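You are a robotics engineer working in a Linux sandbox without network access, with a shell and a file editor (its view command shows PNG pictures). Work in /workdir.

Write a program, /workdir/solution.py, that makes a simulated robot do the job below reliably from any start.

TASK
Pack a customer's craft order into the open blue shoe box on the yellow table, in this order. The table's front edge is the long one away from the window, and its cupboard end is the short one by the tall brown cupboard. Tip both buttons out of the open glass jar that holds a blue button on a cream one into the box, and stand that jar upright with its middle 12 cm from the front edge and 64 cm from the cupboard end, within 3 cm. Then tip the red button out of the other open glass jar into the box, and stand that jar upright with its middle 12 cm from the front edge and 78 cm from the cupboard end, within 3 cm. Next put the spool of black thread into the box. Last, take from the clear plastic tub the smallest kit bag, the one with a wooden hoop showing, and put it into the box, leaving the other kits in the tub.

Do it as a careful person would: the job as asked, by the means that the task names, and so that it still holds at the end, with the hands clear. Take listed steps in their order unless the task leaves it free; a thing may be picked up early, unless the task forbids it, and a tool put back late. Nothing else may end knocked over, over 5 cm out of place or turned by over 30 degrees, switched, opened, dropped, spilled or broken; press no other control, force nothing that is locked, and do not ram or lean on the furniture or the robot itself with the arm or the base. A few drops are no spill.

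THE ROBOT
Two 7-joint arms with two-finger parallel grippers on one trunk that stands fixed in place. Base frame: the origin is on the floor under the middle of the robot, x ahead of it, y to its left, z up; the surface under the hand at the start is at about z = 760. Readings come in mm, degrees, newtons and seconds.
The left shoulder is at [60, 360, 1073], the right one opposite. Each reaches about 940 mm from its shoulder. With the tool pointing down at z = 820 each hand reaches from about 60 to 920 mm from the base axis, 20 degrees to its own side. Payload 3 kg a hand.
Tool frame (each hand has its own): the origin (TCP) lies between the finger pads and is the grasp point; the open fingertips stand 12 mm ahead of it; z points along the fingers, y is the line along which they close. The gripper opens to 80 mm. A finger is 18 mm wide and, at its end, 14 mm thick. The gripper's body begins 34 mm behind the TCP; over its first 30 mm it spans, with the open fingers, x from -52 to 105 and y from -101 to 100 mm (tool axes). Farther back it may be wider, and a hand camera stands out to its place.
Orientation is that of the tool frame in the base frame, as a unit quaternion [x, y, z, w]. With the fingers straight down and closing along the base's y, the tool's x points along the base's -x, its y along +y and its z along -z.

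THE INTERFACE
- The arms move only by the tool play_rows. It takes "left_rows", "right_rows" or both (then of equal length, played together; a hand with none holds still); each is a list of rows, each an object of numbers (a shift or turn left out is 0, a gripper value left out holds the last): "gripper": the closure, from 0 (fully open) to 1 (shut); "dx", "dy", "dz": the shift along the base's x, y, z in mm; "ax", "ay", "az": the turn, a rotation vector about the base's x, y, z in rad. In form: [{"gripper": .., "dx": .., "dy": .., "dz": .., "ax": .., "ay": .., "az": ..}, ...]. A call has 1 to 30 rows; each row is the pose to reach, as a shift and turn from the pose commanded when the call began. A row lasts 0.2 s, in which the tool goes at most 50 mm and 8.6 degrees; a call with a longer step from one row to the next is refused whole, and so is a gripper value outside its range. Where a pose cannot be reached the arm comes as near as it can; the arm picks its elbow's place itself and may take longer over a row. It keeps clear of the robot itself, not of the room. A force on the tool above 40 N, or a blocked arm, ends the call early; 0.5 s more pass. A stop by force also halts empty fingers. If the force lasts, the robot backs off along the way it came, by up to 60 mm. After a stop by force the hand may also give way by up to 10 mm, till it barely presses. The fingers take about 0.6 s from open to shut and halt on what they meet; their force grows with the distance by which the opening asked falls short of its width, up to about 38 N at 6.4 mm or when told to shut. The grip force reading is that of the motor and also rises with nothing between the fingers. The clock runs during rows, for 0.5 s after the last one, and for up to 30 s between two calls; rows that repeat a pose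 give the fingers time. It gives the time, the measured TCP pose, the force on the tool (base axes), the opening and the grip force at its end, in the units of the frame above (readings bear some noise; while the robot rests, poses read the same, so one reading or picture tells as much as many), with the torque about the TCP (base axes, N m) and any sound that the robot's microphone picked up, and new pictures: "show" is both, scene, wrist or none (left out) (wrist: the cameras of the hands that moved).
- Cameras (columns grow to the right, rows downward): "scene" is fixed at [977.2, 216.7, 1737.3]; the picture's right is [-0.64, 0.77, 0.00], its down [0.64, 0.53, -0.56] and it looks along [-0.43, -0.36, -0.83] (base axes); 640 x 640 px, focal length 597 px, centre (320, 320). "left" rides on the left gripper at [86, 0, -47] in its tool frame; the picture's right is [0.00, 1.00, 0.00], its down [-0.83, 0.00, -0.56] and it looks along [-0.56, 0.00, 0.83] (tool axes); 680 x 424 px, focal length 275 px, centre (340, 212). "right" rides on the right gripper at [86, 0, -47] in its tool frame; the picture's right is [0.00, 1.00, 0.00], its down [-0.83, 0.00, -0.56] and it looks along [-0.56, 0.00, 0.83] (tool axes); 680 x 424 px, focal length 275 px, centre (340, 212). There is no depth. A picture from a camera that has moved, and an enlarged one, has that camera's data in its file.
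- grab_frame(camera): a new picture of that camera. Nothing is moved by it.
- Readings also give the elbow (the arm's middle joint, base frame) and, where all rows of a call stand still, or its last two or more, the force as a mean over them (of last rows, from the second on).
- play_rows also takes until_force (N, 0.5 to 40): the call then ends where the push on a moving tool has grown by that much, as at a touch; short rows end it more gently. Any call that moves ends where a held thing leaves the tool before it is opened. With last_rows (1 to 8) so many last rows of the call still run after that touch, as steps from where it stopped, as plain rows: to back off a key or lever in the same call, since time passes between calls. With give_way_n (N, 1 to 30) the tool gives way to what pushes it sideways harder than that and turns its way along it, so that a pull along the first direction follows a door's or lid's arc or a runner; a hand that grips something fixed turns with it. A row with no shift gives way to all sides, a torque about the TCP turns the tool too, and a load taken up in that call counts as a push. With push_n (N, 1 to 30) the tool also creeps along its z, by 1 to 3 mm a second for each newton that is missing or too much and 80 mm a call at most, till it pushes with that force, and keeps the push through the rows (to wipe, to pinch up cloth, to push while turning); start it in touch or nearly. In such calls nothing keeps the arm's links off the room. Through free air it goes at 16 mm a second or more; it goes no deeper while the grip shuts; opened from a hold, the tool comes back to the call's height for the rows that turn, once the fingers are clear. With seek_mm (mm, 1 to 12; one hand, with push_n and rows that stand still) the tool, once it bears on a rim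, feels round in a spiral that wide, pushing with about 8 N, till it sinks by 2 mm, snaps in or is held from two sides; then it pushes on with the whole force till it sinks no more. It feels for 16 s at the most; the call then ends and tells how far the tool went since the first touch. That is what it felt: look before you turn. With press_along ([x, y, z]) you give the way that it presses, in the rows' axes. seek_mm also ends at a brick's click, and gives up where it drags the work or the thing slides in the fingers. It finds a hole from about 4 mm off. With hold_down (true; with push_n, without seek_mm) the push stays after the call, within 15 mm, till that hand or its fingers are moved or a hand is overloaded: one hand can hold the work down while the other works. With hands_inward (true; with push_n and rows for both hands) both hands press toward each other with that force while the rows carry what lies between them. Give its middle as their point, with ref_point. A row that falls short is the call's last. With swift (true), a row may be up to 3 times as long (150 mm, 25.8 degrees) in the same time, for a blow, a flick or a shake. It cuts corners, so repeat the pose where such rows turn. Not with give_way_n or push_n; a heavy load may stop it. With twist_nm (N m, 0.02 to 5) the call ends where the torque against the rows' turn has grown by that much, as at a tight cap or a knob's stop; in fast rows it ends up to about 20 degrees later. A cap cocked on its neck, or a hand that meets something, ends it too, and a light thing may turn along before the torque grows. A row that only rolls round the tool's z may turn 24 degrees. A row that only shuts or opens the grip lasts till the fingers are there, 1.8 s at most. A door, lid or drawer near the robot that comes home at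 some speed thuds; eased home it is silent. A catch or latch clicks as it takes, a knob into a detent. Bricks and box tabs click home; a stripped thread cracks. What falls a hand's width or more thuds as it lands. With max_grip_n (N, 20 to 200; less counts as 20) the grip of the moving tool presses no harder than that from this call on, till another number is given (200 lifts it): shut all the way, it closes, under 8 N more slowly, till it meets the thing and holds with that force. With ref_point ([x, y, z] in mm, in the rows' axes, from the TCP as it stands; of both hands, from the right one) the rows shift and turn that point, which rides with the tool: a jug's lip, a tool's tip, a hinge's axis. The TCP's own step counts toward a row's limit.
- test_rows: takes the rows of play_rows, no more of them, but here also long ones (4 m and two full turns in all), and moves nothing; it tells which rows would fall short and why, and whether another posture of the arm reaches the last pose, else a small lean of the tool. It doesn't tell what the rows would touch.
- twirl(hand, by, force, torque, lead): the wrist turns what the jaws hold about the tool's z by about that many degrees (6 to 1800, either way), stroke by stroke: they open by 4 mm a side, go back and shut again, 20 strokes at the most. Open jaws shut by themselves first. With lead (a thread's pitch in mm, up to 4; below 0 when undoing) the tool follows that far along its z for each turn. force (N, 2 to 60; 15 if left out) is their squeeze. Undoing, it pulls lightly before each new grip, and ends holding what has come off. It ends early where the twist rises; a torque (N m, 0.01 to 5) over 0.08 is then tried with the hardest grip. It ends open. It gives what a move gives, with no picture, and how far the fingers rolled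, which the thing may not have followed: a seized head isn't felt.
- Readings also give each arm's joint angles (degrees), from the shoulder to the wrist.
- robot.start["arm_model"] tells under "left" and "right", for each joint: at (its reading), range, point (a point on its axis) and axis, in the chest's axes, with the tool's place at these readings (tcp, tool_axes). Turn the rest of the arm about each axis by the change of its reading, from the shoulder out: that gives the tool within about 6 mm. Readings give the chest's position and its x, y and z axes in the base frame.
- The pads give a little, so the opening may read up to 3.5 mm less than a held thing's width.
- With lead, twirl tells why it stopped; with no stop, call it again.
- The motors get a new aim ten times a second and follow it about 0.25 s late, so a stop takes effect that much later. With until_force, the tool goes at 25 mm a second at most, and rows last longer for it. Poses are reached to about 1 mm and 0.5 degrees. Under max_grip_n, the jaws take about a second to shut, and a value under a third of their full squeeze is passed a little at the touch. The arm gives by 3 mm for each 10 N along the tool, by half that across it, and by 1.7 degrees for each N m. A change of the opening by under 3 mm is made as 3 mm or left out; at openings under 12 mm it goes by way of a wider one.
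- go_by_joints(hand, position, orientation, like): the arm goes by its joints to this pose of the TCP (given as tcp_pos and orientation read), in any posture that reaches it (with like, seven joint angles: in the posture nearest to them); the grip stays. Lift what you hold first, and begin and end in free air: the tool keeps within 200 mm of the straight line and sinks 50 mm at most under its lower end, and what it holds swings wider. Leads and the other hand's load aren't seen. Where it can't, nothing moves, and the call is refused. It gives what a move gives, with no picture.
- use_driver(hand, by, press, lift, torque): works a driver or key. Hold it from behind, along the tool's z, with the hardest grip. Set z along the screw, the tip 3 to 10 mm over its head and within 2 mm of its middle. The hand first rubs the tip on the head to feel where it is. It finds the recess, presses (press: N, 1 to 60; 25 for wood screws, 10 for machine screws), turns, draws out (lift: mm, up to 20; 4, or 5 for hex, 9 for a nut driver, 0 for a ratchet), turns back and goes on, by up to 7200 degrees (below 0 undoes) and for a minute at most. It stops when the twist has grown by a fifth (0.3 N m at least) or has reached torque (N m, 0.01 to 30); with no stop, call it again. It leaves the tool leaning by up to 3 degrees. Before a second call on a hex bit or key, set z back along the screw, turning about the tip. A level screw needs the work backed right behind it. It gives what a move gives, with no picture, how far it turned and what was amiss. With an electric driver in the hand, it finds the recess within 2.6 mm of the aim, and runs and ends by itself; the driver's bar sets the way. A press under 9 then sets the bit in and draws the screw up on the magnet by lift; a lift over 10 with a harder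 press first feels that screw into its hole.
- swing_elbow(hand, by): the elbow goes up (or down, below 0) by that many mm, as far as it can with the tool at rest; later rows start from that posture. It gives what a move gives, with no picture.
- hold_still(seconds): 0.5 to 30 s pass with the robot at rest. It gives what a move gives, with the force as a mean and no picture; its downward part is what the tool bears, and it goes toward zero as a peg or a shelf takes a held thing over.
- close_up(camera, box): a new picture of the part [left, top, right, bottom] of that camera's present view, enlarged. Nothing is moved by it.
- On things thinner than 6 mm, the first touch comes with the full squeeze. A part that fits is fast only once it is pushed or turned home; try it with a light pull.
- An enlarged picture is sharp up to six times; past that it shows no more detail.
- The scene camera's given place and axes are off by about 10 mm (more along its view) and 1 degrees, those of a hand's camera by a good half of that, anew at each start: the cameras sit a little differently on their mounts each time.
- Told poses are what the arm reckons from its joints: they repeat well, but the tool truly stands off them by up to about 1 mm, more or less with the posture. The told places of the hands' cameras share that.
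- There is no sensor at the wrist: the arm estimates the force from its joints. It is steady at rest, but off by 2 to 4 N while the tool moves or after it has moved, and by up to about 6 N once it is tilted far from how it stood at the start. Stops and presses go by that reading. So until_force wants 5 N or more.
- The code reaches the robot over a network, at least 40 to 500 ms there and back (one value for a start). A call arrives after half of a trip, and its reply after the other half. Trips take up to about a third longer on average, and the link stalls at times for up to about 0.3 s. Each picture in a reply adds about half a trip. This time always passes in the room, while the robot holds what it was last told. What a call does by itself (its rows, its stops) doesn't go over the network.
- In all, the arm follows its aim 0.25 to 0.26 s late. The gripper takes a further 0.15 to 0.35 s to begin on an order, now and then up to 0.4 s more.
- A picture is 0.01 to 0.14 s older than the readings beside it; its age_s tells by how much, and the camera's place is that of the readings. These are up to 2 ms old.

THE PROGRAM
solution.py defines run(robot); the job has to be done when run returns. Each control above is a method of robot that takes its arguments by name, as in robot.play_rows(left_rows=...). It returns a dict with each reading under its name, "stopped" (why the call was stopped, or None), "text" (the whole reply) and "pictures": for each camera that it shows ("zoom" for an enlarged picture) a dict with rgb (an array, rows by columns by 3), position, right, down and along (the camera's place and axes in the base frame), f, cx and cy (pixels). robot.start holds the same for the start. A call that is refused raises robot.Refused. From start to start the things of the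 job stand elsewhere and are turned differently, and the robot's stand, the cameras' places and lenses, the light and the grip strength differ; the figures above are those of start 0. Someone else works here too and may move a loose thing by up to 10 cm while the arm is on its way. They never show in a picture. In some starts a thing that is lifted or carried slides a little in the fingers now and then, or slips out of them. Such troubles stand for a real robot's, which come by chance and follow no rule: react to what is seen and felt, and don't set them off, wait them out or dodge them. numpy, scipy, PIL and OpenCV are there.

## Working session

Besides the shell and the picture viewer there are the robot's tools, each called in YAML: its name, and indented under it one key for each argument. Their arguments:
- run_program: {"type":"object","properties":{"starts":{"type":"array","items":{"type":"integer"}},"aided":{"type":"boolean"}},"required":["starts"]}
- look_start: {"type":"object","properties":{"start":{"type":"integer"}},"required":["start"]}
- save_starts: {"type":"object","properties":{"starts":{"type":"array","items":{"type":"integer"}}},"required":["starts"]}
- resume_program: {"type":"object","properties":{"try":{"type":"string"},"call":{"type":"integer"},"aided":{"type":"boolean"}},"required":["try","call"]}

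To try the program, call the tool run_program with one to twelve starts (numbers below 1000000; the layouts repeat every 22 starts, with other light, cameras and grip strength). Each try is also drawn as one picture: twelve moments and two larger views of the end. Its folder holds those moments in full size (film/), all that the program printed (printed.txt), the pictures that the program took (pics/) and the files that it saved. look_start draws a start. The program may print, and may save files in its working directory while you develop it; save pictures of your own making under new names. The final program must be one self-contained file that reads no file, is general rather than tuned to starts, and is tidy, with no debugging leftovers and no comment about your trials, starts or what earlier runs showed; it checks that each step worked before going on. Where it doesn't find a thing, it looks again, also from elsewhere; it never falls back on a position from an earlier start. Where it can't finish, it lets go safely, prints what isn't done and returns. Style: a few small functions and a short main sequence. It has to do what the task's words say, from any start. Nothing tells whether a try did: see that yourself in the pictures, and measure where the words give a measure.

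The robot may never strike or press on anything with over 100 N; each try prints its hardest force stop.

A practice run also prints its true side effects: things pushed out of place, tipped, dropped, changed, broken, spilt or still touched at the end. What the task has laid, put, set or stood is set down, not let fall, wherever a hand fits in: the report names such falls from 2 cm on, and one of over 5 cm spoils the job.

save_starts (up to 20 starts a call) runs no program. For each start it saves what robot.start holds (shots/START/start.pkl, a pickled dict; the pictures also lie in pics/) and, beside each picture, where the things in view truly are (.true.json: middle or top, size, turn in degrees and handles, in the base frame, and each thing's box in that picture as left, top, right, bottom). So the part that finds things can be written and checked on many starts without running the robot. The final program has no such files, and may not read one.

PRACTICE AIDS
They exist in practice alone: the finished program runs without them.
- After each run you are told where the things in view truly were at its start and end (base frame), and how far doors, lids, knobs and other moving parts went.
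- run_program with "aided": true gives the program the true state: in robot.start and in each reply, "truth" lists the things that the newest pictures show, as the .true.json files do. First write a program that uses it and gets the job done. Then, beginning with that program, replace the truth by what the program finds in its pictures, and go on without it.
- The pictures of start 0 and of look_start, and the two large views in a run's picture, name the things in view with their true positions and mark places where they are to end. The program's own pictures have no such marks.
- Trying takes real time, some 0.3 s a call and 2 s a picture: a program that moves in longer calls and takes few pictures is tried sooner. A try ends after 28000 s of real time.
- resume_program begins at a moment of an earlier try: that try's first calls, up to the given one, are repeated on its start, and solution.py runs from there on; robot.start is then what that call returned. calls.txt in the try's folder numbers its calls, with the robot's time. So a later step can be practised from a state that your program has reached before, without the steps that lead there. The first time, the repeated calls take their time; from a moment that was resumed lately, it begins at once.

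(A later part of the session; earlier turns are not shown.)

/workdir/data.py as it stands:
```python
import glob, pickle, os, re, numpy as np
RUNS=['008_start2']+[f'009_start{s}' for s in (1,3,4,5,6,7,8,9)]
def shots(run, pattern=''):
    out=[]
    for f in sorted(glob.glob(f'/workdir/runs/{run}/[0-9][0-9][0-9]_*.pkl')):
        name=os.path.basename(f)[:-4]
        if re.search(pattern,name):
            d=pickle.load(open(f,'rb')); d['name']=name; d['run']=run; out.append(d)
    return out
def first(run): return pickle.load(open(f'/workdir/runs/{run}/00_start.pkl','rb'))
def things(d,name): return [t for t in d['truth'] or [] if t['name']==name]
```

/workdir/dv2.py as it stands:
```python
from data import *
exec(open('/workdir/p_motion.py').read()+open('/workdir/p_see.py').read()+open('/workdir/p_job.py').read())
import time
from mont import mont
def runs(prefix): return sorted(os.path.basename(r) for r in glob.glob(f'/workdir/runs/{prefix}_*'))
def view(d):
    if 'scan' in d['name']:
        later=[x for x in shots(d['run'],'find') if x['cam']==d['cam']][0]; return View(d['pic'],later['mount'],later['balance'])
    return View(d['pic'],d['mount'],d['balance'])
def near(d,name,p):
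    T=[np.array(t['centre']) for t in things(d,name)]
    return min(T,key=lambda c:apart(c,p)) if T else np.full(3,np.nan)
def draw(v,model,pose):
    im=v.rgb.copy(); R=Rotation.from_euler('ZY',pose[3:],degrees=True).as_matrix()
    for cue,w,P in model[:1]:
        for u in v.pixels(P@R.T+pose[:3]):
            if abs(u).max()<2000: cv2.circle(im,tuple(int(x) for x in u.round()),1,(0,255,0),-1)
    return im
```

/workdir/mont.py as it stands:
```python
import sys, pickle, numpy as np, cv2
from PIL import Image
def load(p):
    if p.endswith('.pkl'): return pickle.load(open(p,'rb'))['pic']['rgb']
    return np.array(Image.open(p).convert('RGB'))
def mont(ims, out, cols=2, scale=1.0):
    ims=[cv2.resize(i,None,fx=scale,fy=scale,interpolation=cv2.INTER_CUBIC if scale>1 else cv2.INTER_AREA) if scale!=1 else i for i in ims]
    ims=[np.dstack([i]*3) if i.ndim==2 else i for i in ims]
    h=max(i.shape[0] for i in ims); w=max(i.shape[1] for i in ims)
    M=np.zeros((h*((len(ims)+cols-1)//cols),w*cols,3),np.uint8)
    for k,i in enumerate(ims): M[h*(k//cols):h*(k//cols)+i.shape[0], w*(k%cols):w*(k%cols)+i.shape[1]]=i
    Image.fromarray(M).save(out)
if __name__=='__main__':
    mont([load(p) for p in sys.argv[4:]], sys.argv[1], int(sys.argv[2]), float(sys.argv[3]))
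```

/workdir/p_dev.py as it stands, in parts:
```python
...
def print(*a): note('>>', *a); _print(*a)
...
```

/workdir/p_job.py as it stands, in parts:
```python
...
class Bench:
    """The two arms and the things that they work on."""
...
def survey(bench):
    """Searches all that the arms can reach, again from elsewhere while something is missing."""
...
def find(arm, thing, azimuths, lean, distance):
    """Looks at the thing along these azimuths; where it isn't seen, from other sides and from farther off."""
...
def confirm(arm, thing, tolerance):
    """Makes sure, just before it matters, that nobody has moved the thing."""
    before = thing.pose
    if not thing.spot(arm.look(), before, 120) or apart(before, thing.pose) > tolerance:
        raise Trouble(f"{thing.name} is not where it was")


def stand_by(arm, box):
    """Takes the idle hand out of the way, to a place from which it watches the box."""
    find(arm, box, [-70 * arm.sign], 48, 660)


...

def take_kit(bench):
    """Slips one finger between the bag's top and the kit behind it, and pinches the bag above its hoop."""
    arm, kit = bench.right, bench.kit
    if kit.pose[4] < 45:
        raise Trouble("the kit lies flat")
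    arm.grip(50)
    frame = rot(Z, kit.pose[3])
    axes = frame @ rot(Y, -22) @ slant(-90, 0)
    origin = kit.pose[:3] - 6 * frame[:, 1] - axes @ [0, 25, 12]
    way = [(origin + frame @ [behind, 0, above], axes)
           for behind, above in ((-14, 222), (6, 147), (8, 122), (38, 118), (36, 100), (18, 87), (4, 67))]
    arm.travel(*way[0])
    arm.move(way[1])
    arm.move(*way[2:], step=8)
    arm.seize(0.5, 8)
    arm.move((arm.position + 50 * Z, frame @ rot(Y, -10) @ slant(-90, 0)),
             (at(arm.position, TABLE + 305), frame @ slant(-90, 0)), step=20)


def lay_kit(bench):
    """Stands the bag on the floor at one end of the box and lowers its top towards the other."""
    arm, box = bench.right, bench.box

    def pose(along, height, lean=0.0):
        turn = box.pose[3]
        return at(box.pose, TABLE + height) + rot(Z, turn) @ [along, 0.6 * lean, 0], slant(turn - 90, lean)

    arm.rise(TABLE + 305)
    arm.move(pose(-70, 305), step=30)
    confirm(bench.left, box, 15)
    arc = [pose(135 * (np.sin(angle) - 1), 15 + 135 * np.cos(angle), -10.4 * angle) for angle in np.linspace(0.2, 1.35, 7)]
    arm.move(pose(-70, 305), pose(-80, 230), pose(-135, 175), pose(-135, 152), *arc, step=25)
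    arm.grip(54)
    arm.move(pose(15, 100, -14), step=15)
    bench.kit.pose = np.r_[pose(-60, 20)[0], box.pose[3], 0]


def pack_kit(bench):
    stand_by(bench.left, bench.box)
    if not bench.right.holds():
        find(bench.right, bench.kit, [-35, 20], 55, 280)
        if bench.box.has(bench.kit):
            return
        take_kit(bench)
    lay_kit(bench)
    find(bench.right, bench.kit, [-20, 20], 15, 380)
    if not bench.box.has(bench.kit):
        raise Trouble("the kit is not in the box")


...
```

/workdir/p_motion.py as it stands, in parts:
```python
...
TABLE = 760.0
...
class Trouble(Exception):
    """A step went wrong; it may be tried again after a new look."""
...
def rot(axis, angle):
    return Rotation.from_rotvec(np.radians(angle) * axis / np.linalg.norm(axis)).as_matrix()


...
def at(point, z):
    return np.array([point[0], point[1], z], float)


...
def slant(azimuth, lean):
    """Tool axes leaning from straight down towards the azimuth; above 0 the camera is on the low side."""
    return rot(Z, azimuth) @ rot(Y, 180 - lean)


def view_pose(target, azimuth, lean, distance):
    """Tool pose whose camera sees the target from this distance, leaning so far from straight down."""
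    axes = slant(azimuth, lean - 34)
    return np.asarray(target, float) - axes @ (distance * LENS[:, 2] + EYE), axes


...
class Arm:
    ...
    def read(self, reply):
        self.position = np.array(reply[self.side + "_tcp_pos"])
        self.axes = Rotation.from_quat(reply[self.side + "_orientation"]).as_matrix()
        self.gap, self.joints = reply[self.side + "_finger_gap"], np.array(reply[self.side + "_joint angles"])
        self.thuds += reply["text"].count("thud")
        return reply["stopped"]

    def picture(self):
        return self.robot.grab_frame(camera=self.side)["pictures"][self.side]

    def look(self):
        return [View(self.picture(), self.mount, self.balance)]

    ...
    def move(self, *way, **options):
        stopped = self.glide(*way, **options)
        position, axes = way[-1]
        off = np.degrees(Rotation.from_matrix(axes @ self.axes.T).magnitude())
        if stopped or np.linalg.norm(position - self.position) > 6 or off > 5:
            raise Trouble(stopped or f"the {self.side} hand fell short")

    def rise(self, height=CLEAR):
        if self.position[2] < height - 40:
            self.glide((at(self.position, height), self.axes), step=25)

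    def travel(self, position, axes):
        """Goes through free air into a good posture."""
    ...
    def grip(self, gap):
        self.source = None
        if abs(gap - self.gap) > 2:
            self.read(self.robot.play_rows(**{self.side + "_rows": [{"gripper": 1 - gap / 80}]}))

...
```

resume_program:
  try: "015_start11"
  call: 106
  aided: true

```text
start 11: the program ran to its end; ended at 231 s after 14 calls; force stops 0; side effects: kit dream catcher is still touched; picture: runs/018_start11/film.png
truly, at the start (base frame, mm): tall jam jar middle [650.0, 220.0, 804.0], turned -90.0 degrees; shoe box middle [510.0, -88.0, 818.0], turned -113.0 degrees; coat button middle [650.0, 220.0, 771.0], turned -90.0 degrees; yellow table top [550.0, 420.0, 760.0], turned -90.0 degrees; tall jam jar middle [690.0, 350.0, 804.0], turned -90.0 degrees; coat button middle [690.0, 350.0, 766.0], turned -90.0 degrees; thread spool middle [758.0, 154.0, 781.0], turned -95.0 degrees; stock shoe box top [510.0, -88.0, 764.0], turned -113.0 degrees; dream catcher kit middle [759.0, -314.0, 860.0], turned -90.0 degrees
truly, at the end (base frame, mm): tall jam jar middle [506.0, 200.0, 804.0], turned -90.0 degrees; shoe box middle [510.0, -88.0, 818.0], turned -113.0 degrees; coat button middle [591.0, -96.0, 766.0], turned 158.0 degrees; yellow table top [550.0, 420.0, 760.0], turned -90.0 degrees; tall jam jar middle [507.0, 340.0, 804.0], turned -90.0 degrees; coat button middle [567.0, -34.0, 766.0], turned 16.0 degrees; thread spool middle [554.0, -59.0, 785.0], turned -125.0 degrees; stock shoe box top [510.0, -88.0, 764.0], turned -113.0 degrees; dream catcher kit middle [514.0, -55.0, 888.0]; navy fabric pack middle [763.0, -68.0, 773.0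], turned -85.0 degrees; colouring kit middle [814.0, -283.0, 890.0], turned -91.0 degrees; scratch art kit middle [785.0, -316.0, 866.0]; clear plastic tub middle [783.0, -316.0, 809.0], turned -90.0 degrees; red fabric pack middle [875.0, -135.0, 766.0], turned -72.0 degrees; lolly stick kit middle [830.0, -320.0, 871.0], turned -89.0 degrees; olive fabric pack middle [915.0, 17.0, 766.0], turned -68.0 degrees
truly, parts that move: left stock cupboard door turns from 0 (shut) to 92 (open) degrees: 0 at the start, 0 to 0 on the way, 0 at the end; kitchen scale tare button slides from 0 (shut) to 2 (open) mm: -0 at the start, -0 to -0 on the way, -0 at the end; button tin lid turns from 0 (shut) to 110 (open) degrees: -0 at the start, -0 to -0 on the way, -0 at the end
```

```bash
cd /workdir && python3 - <<'EOF'
from dv2 import *
ims=[]
for r in ('017_start7','018_start11'):
    S=shots(r)
    ims+=[cv2.resize(d['pic']['rgb'],(380,370),interpolation=cv2.INTER_AREA) for d in S[1::2]][:4]
mont(ims,'v/a.png',4,1)
EOF
```

```text
(no output)
```

View /workdir/v/a.png

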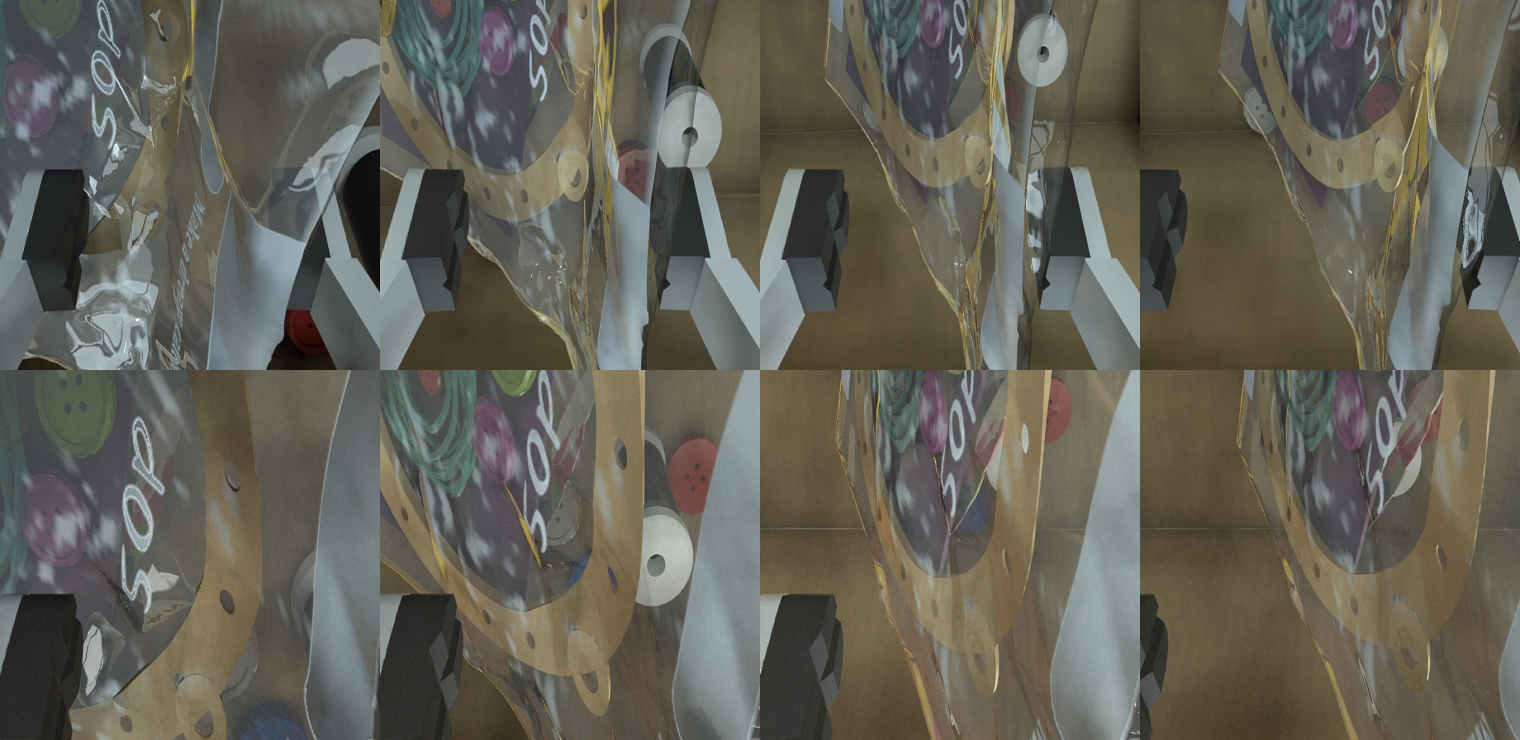

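```bash
cd /workdir && cat > e8.py <<'EOF'
def run(robot):
    bench = Bench(robot); arm, L, box = bench.right, bench.left, bench.box
    p, A = arm.position, arm.axes
    arm.move((p + [0, 0, 150], A), step=15)
    for az, lean in ((-90, 80), (-40, 80), (-140, 80)):
        try:
            L.travel(*view_pose(arm.position, az, lean, 300))
            robot.close_up(camera='left', box=[280, 152, 400, 272])
        except Trouble as e: print(e)
    L.travel(*view_pose(arm.position + [0, 0, 0], -90, 80, 330))
    arm.move((arm.position, rot(Z, 70) @ A), step=15)
    robot.close_up(camera='left', box=[280, 152, 400, 272])
EOF
cat p_motion.py p_see.py p_job.py e8.py p_dev.py > solution.py
```

```text
(no output)
```

resume_program:
  try: "015_start11"
  call: 106
  aided: true

```text
start 11: the program ran to its end; ended at 241 s after 10 calls; force stops 0; side effects: none; picture: runs/019_start11/film.png
truly, at the start (base frame, mm): tall jam jar middle [650.0, 220.0, 804.0], turned -90.0 degrees; shoe box middle [510.0, -88.0, 818.0], turned -113.0 degrees; coat button middle [650.0, 220.0, 771.0], turned -90.0 degrees; yellow table top [550.0, 420.0, 760.0], turned -90.0 degrees; tall jam jar middle [690.0, 350.0, 804.0], turned -90.0 degrees; coat button middle [690.0, 350.0, 766.0], turned -90.0 degrees; thread spool middle [758.0, 154.0, 781.0], turned -95.0 degrees; stock shoe box top [510.0, -88.0, 764.0], turned -113.0 degrees; dream catcher kit middle [759.0, -314.0, 860.0], turned -90.0 degrees
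truly, at the end (base frame, mm): tall jam jar middle [506.0, 200.0, 804.0], turned -90.0 degrees; shoe box middle [510.0, -88.0, 818.0], turned -113.0 degrees; coat button middle [591.0, -96.0, 766.0], turned 158.0 degrees; coat button middle [553.0, -103.0, 766.0], turned 53.0 degrees; yellow table top [550.0, 420.0, 760.0], turned -90.0 degrees; tall jam jar middle [507.0, 340.0, 804.0], turned -90.0 degrees; coat button middle [569.0, -31.0, 766.0], turned 19.0 degrees; thread spool middle [557.0, -56.0, 785.0], turned -124.0 degrees; stock shoe box top [510.0, -88.0, 764.0], turned -113.0 degrees; dream catcher kit middle [496.0, -117.0, 785.0]; navy fabric pack middle [763.0, -68.0, 773.0], turned -85.0 degrees; colouring kit middle [814.0, -283.0, 890.0], turned -91.0 degrees; scratch art kit middle [785.0, -316.0, 866.0]; clear plastic tub middle [783.0, -316.0, 809.0], turned -90.0 degrees; lolly stick kit middle [830.0, -320.0, 871.0], turned -89.0 degrees; red fabric pack middle [875.0, -135.0, 766.0], turned -72.0 degrees
```

```bash
cd /workdir && python3 - <<'EOF'
from dv2 import *
S=shots('019_start11')
mont([cv2.resize(d['pic']['rgb'],(600,600),interpolation=cv2.INTER_AREA)[::-1,::-1] for d in S],'v/a.png',2,1)
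EOF
```

```text
(no output)
```

View /workdir/v/a.png

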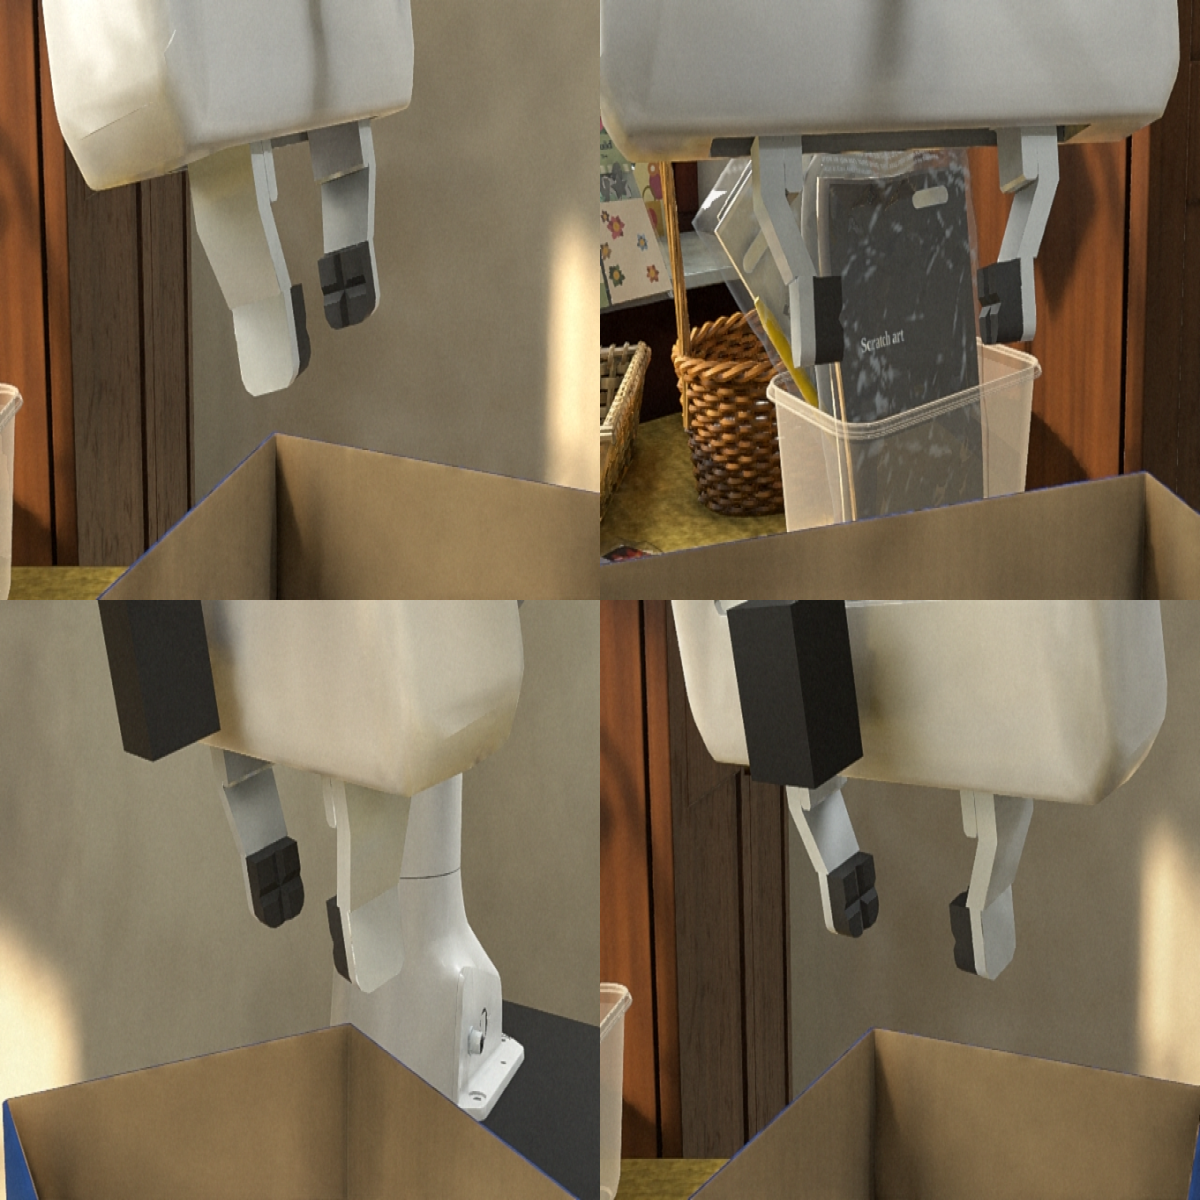

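```bash
cd /workdir && cat > e8.py <<'EOF'
def run(robot):
    bench = Bench(robot); arm, L, box = bench.right, bench.left, bench.box
    def shot():
        arm.picture(); robot.close_up(camera='right', box=[240, 230, 440, 424])
    shot()
    p, A = arm.position, arm.axes
    arm.move((p + [0, 19, 55], A), step=15); shot()
    arm.move((p + [0, 19, 100], A), step=15); shot()
    arm.grip(80); shot()
    arm.move((p + [0, 19, 140], A), step=15); shot()
    for az, lean in ((-90, 75), (-40, 75), (-140, 75), (-20, 70)):
        try:
            L.travel(*view_pose(arm.position, az, lean, 300))
            robot.close_up(camera='left', box=[280, 152, 400, 272])
        except Trouble as e: print(e)
EOF
cat p_motion.py p_see.py p_job.py e8.py p_dev.py > solution.py
```

```text
(no output)
```

resume_program:
  try: "015_start11"
  call: 106
  aided: true

```text
start 11: the program ran to its end; ended at 248 s after 22 calls; force stops 0; side effects: kit dream catcher is still touched; picture: runs/020_start11/film.png
truly, at the start (base frame, mm): tall jam jar middle [650.0, 220.0, 804.0], turned -90.0 degrees; shoe box middle [510.0, -88.0, 818.0], turned -113.0 degrees; coat button middle [650.0, 220.0, 771.0], turned -90.0 degrees; yellow table top [550.0, 420.0, 760.0], turned -90.0 degrees; tall jam jar middle [690.0, 350.0, 804.0], turned -90.0 degrees; coat button middle [690.0, 350.0, 766.0], turned -90.0 degrees; thread spool middle [758.0, 154.0, 781.0], turned -95.0 degrees; stock shoe box top [510.0, -88.0, 764.0], turned -113.0 degrees; dream catcher kit middle [759.0, -314.0, 860.0], turned -90.0 degrees
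truly, at the end (base frame, mm): tall jam jar middle [506.0, 200.0, 804.0], turned -90.0 degrees; shoe box middle [510.0, -88.0, 818.0], turned -113.0 degrees; coat button middle [591.0, -96.0, 766.0], turned 158.0 degrees; yellow table top [550.0, 420.0, 760.0], turned -90.0 degrees; tall jam jar middle [507.0, 340.0, 804.0], turned -90.0 degrees; coat button middle [567.0, -34.0, 766.0], turned 16.0 degrees; thread spool middle [554.0, -59.0, 785.0], turned -125.0 degrees; stock shoe box top [510.0, -88.0, 764.0], turned -113.0 degrees; dream catcher kit middle [515.0, -53.0, 887.0]; navy fabric pack middle [763.0, -68.0, 773.0], turned -85.0 degrees; colouring kit middle [814.0, -283.0, 890.0], turned -91.0 degrees; scratch art kit middle [785.0, -316.0, 866.0]; clear plastic tub middle [783.0, -316.0, 809.0], turned -90.0 degrees; red fabric pack middle [875.0, -135.0, 766.0], turned -72.0 degrees; lolly stick kit middle [830.0, -320.0, 871.0], turned -89.0 degrees; olive fabric pack middle [915.0, 17.0, 766.0], turned -68.0 degrees
```

```bash
cd /workdir && python3 - <<'EOF'
from dv2 import *
S=[d for d in shots('020_start11') if d['cam']=='left']
mont([cv2.resize(d['pic']['rgb'],(600,600),interpolation=cv2.INTER_AREA)[::-1,::-1] for d in S],'v/a.png',2,1)
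EOF
```

```text
(no output)
```

View /workdir/v/a.png

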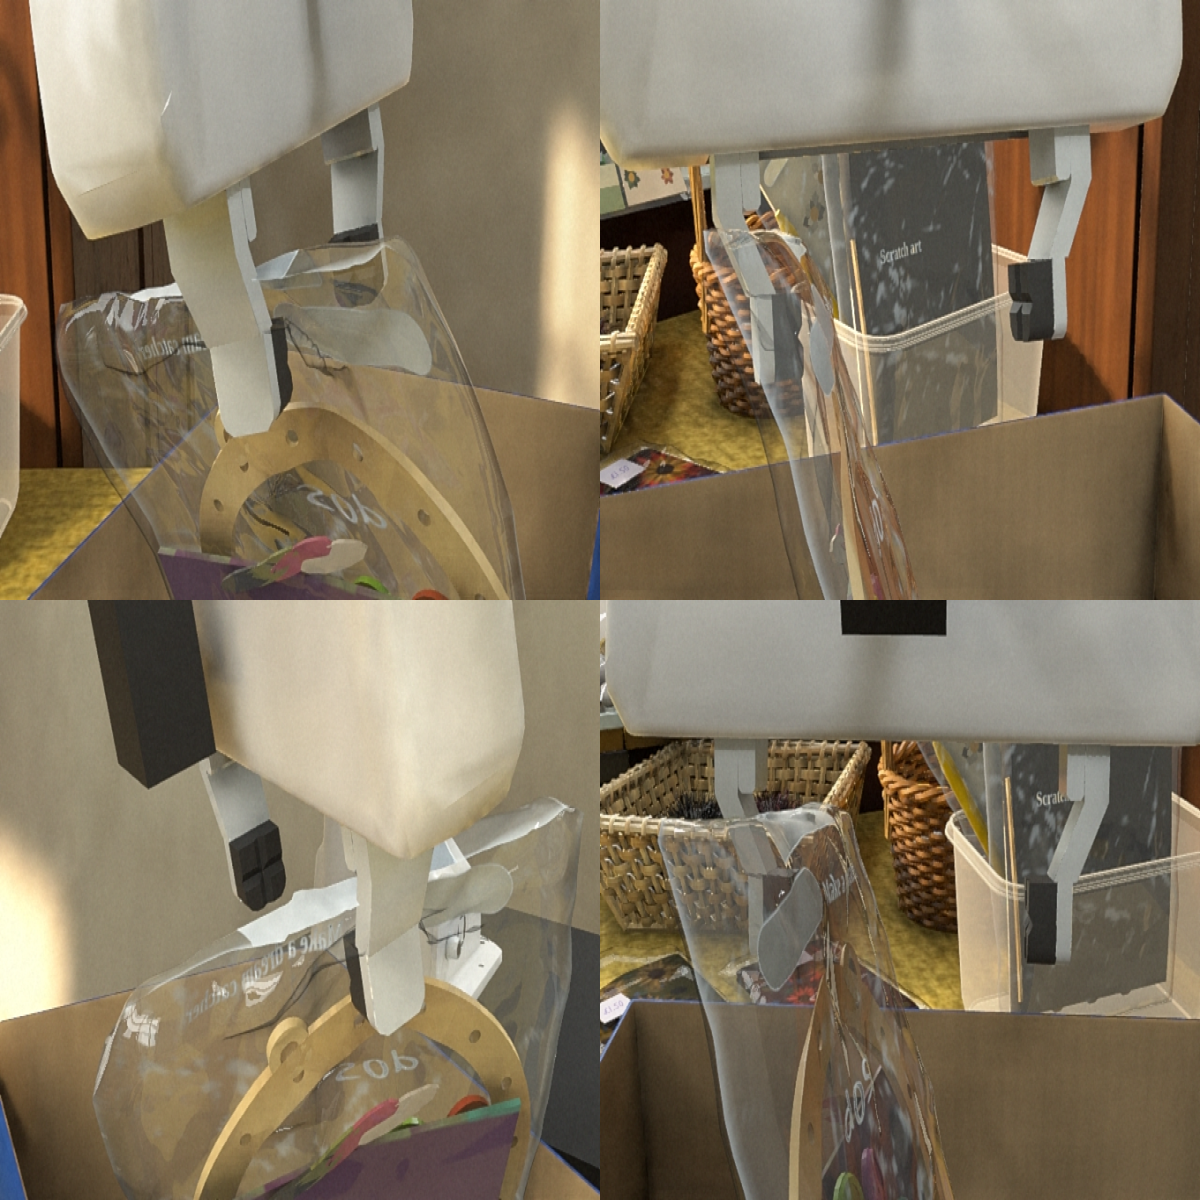

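```bash
cd /workdir
cat > e9.py <<'EOF'
def run(robot):
    bench = Bench(robot); arm, L = bench.right, bench.left
    def shot(): robot.close_up(camera='left', box=[255, 127, 425, 297])
    L.travel(*view_pose([775, -410, 940], -82, 80, 330)); shot()
    frame = np.eye(3)
    p = arm.position
    for h in (15, 30, 50):
        arm.move((p + h * Z, rot(Y, -22 + 12 * h / 50) @ slant(-90, 0)), step=20); shot()
    for h in (80, 115, 160):
        arm.move((p + h * Z, rot(Y, -10 + 10 * (h - 50) / 110) @ slant(-90, 0)), step=20); shot()
    arm.move((arm.position + [-100, 0, 0], arm.axes), step=30); shot()
EOF
cat p_motion.py p_see.py p_job.py e9.py p_dev.py > solution.py
```

```text
(no output)
```

resume_program:
  try: "015_start3"
  call: 103
  aided: true

```text
start 3: the program ran to its end; ended at 211 s after 16 calls; force stops 0; side effects: kit colouring tipped; kit lolly sticks tipped; kit scratch art was pushed out of place; kit dream catcher is still touched; picture: runs/021_start3/film.png
truly, at the start (base frame, mm): tall jam jar middle [650.0, 120.0, 804.0], turned -90.0 degrees; shoe box middle [548.0, -211.0, 818.0], turned 90.0 degrees; coat button middle [650.0, 120.0, 771.0], turned -90.0 degrees; yellow table top [550.0, 320.0, 760.0], turned -90.0 degrees; tall jam jar middle [690.0, 250.0, 804.0], turned -90.0 degrees; coat button middle [690.0, 250.0, 766.0], turned -90.0 degrees; thread spool middle [712.0, 50.0, 781.0], turned 129.0 degrees; stock shoe box top [548.0, -211.0, 764.0], turned 90.0 degrees; dream catcher kit middle [759.0, -414.0, 860.0], turned -90.0 degrees
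truly, at the end (base frame, mm): tall jam jar middle [505.0, 97.0, 804.0], turned -90.0 degrees; shoe box middle [548.0, -211.0, 818.0], turned 90.0 degrees; coat button middle [588.0, -228.0, 766.0], turned -20.0 degrees; coat button middle [532.0, -251.0, 766.0], turned -122.0 degrees; yellow table top [550.0, 320.0, 760.0], turned -90.0 degrees; tall jam jar middle [507.0, 232.0, 804.0], turned -90.0 degrees; coat button middle [610.0, -219.0, 769.0], turned 118.0 degrees; thread spool middle [575.0, -154.0, 785.0], turned 125.0 degrees; stock shoe box top [548.0, -211.0, 764.0], turned 90.0 degrees; dream catcher kit middle [625.0, -402.0, 1016.0]; scratch art kit middle [724.0, -426.0, 867.0]; navy fabric pack middle [763.0, -168.0, 773.0], turned -85.0 degrees; colouring kit middle [816.0, -383.0, 888.0], turned -90.0 degrees; lolly stick kit middle [832.0, -418.0, 870.0], turned -88.0 degrees; red fabric pack middle [875.0, -235.0, 766.0], turned -72.0 degrees; clear plastic tub middle [785.0, -417.0, 809.0], turned -86.0 degrees
truly, parts that move: kitchen scale tare button slides from 0 (shut) to 2 (open) mm: -0 at the start, -0 to -0 on the way, -0 at the end; button tin lid turns from 0 (shut) to 110 (open) degrees: -0 at the start, -0 to -0 on the way, -0 at the end
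```

```bash
cd /workdir && python3 - <<'EOF'
from dv2 import *
S=[d for d in shots('021_start3') if d['cam']=='left']
mont([cv2.resize(d['pic']['rgb'],(380,380),interpolation=cv2.INTER_AREA)[::-1,::-1] for d in S],'v/a.png',4,1)
EOF
```

```text
(no output)
```

View /workdir/v/a.png

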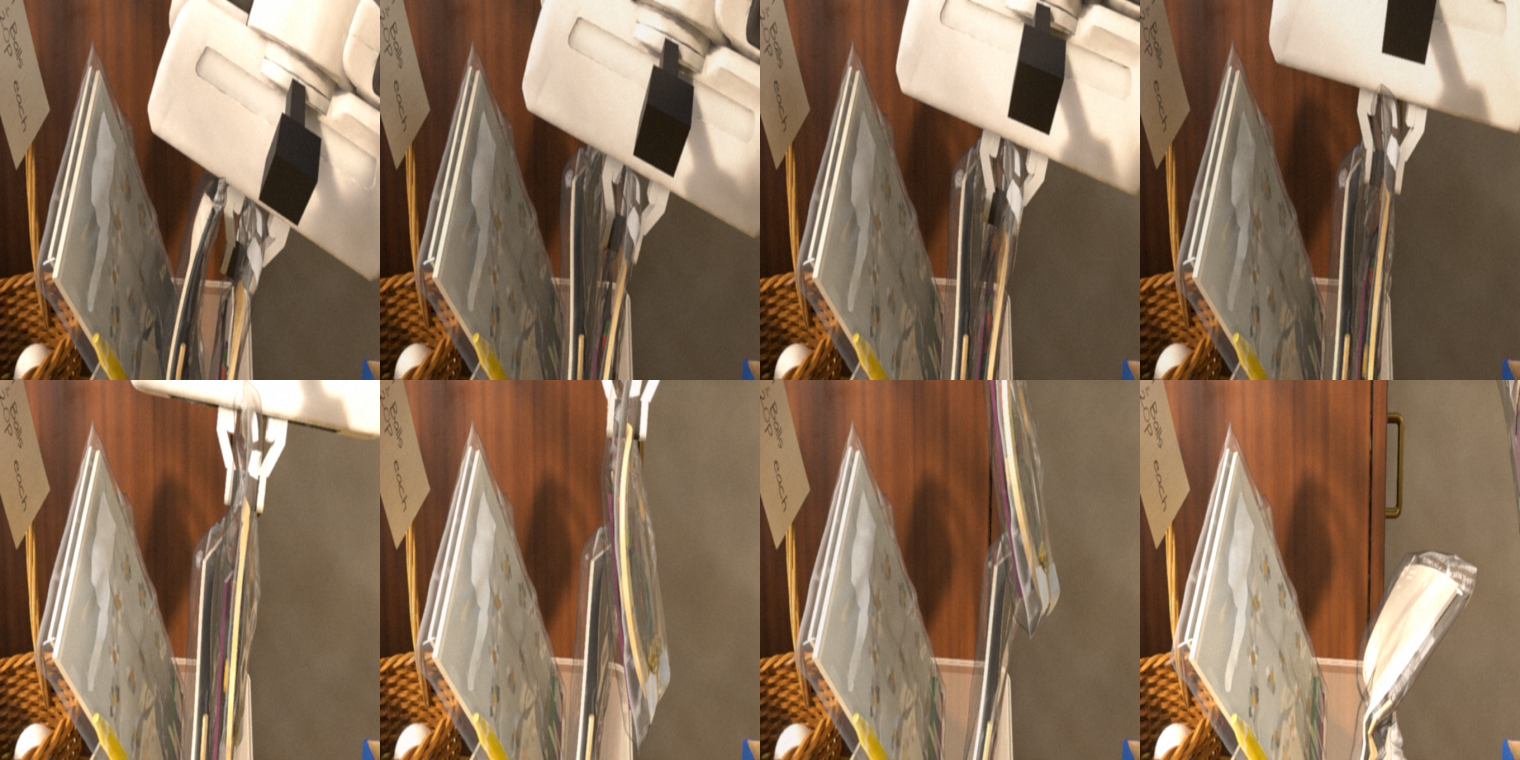

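```bash
cd /workdir && python3 - <<'EOF'
s=open('p_job.py').read()
old=s[s.index('def take_kit(bench):'):s.index('def pack_kit(bench):')]
new='''def take_kit(bench):
    """Slips one finger between the bag's top and the kit behind it, and pinches the bag above its hoop."""
    arm, kit = bench.right, bench.kit
    if kit.pose[4] < 45:
        raise Trouble("the kit lies flat")
    arm.grip(50)
    frame = rot(Z, kit.pose[3])
    axes = frame @ rot(Y, -22) @ slant(90, 0)
    origin = kit.pose[:3] - 6 * frame[:, 1] - axes @ [0, -25, 12]
    way = [(origin + frame @ [behind, 0, above], axes)
           for behind, above in ((-14, 222), (6, 147), (8, 122), (38, 118), (36, 100), (20, 88), (14, 81))]
    arm.travel(*way[0])
    arm.move(way[1])
    arm.move(*way[2:], step=8)
    arm.seize(0.5, 8)
    arm.move((arm.position + frame @ [12, 0, 50], frame @ rot(Y, -10) @ slant(90, 0)),
             (at(arm.position + 12 * frame[:, 0], TABLE + 325), frame @ slant(90, 0)), step=20)


def lay_kit(bench):
    """Stands the bag at one end of the box and lowers it onto its face, so its curled top springs off the pad."""
    arm, box = bench.right, bench.box

    def pose(along, height, lean=0.0):
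        turn = box.pose[3]
        return at(box.pose, TABLE + height) + rot(Z, turn) @ [along, 0.6 * lean, 0], slant(turn - 90, lean)

    arm.rise(TABLE + 325)
    arm.move(pose(-70, 325), step=30)
    confirm(bench.left, box, 15)
    arc = [pose(145 * np.sin(angle) - 135, 17 + 145 * np.cos(angle), -10.4 * angle) for angle in np.linspace(0.2, 1.35, 7)]
    arm.move(pose(-70, 325), pose(-80, 245), pose(-135, 190), pose(-135, 165), *arc, step=25)
    arm.grip(50)
    arm.move(pose(5, 110, -14), step=15)
    bench.kit.pose = np.r_[pose(-60, 20)[0], box.pose[3], 0]


'''
s=s.replace(old,new)
open('p_job.py','w').write(s)
EOF
cat > e10.py <<'EOF'
def run(robot):
    bench = Bench(robot); survey(bench); arm, L = bench.right, bench.left
    def shot(): robot.close_up(camera='left', box=[255, 127, 425, 297])
    try:
        L.travel(*view_pose(bench.kit.pose[:3] + [20, -10, 100], -82, 80, 360))
    except Trouble as e: print(e)
    find(arm, bench.kit, [-35, 20], 55, 280)
    seize = arm.seize
    def seize2(*a): shot(); seize(*a); shot()
    arm.seize = seize2
    try:
        take_kit(bench); shot()
        stand_by(L, bench.box)
        grip = arm.grip
        def grip2(g): arm.picture(); grip(g); arm.picture()
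        arm.grip = grip2
        lay_kit(bench); arm.picture()
    except Trouble as e: print(e)
    for az in (-20, 20):
        arm.travel(*view_pose(bench.kit.pose[:3], az, 15, 380)); arm.look()
EOF
cat p_motion.py p_see.py p_job.py e10.py p_dev.py > solution.py
```

```text
(no output)
```

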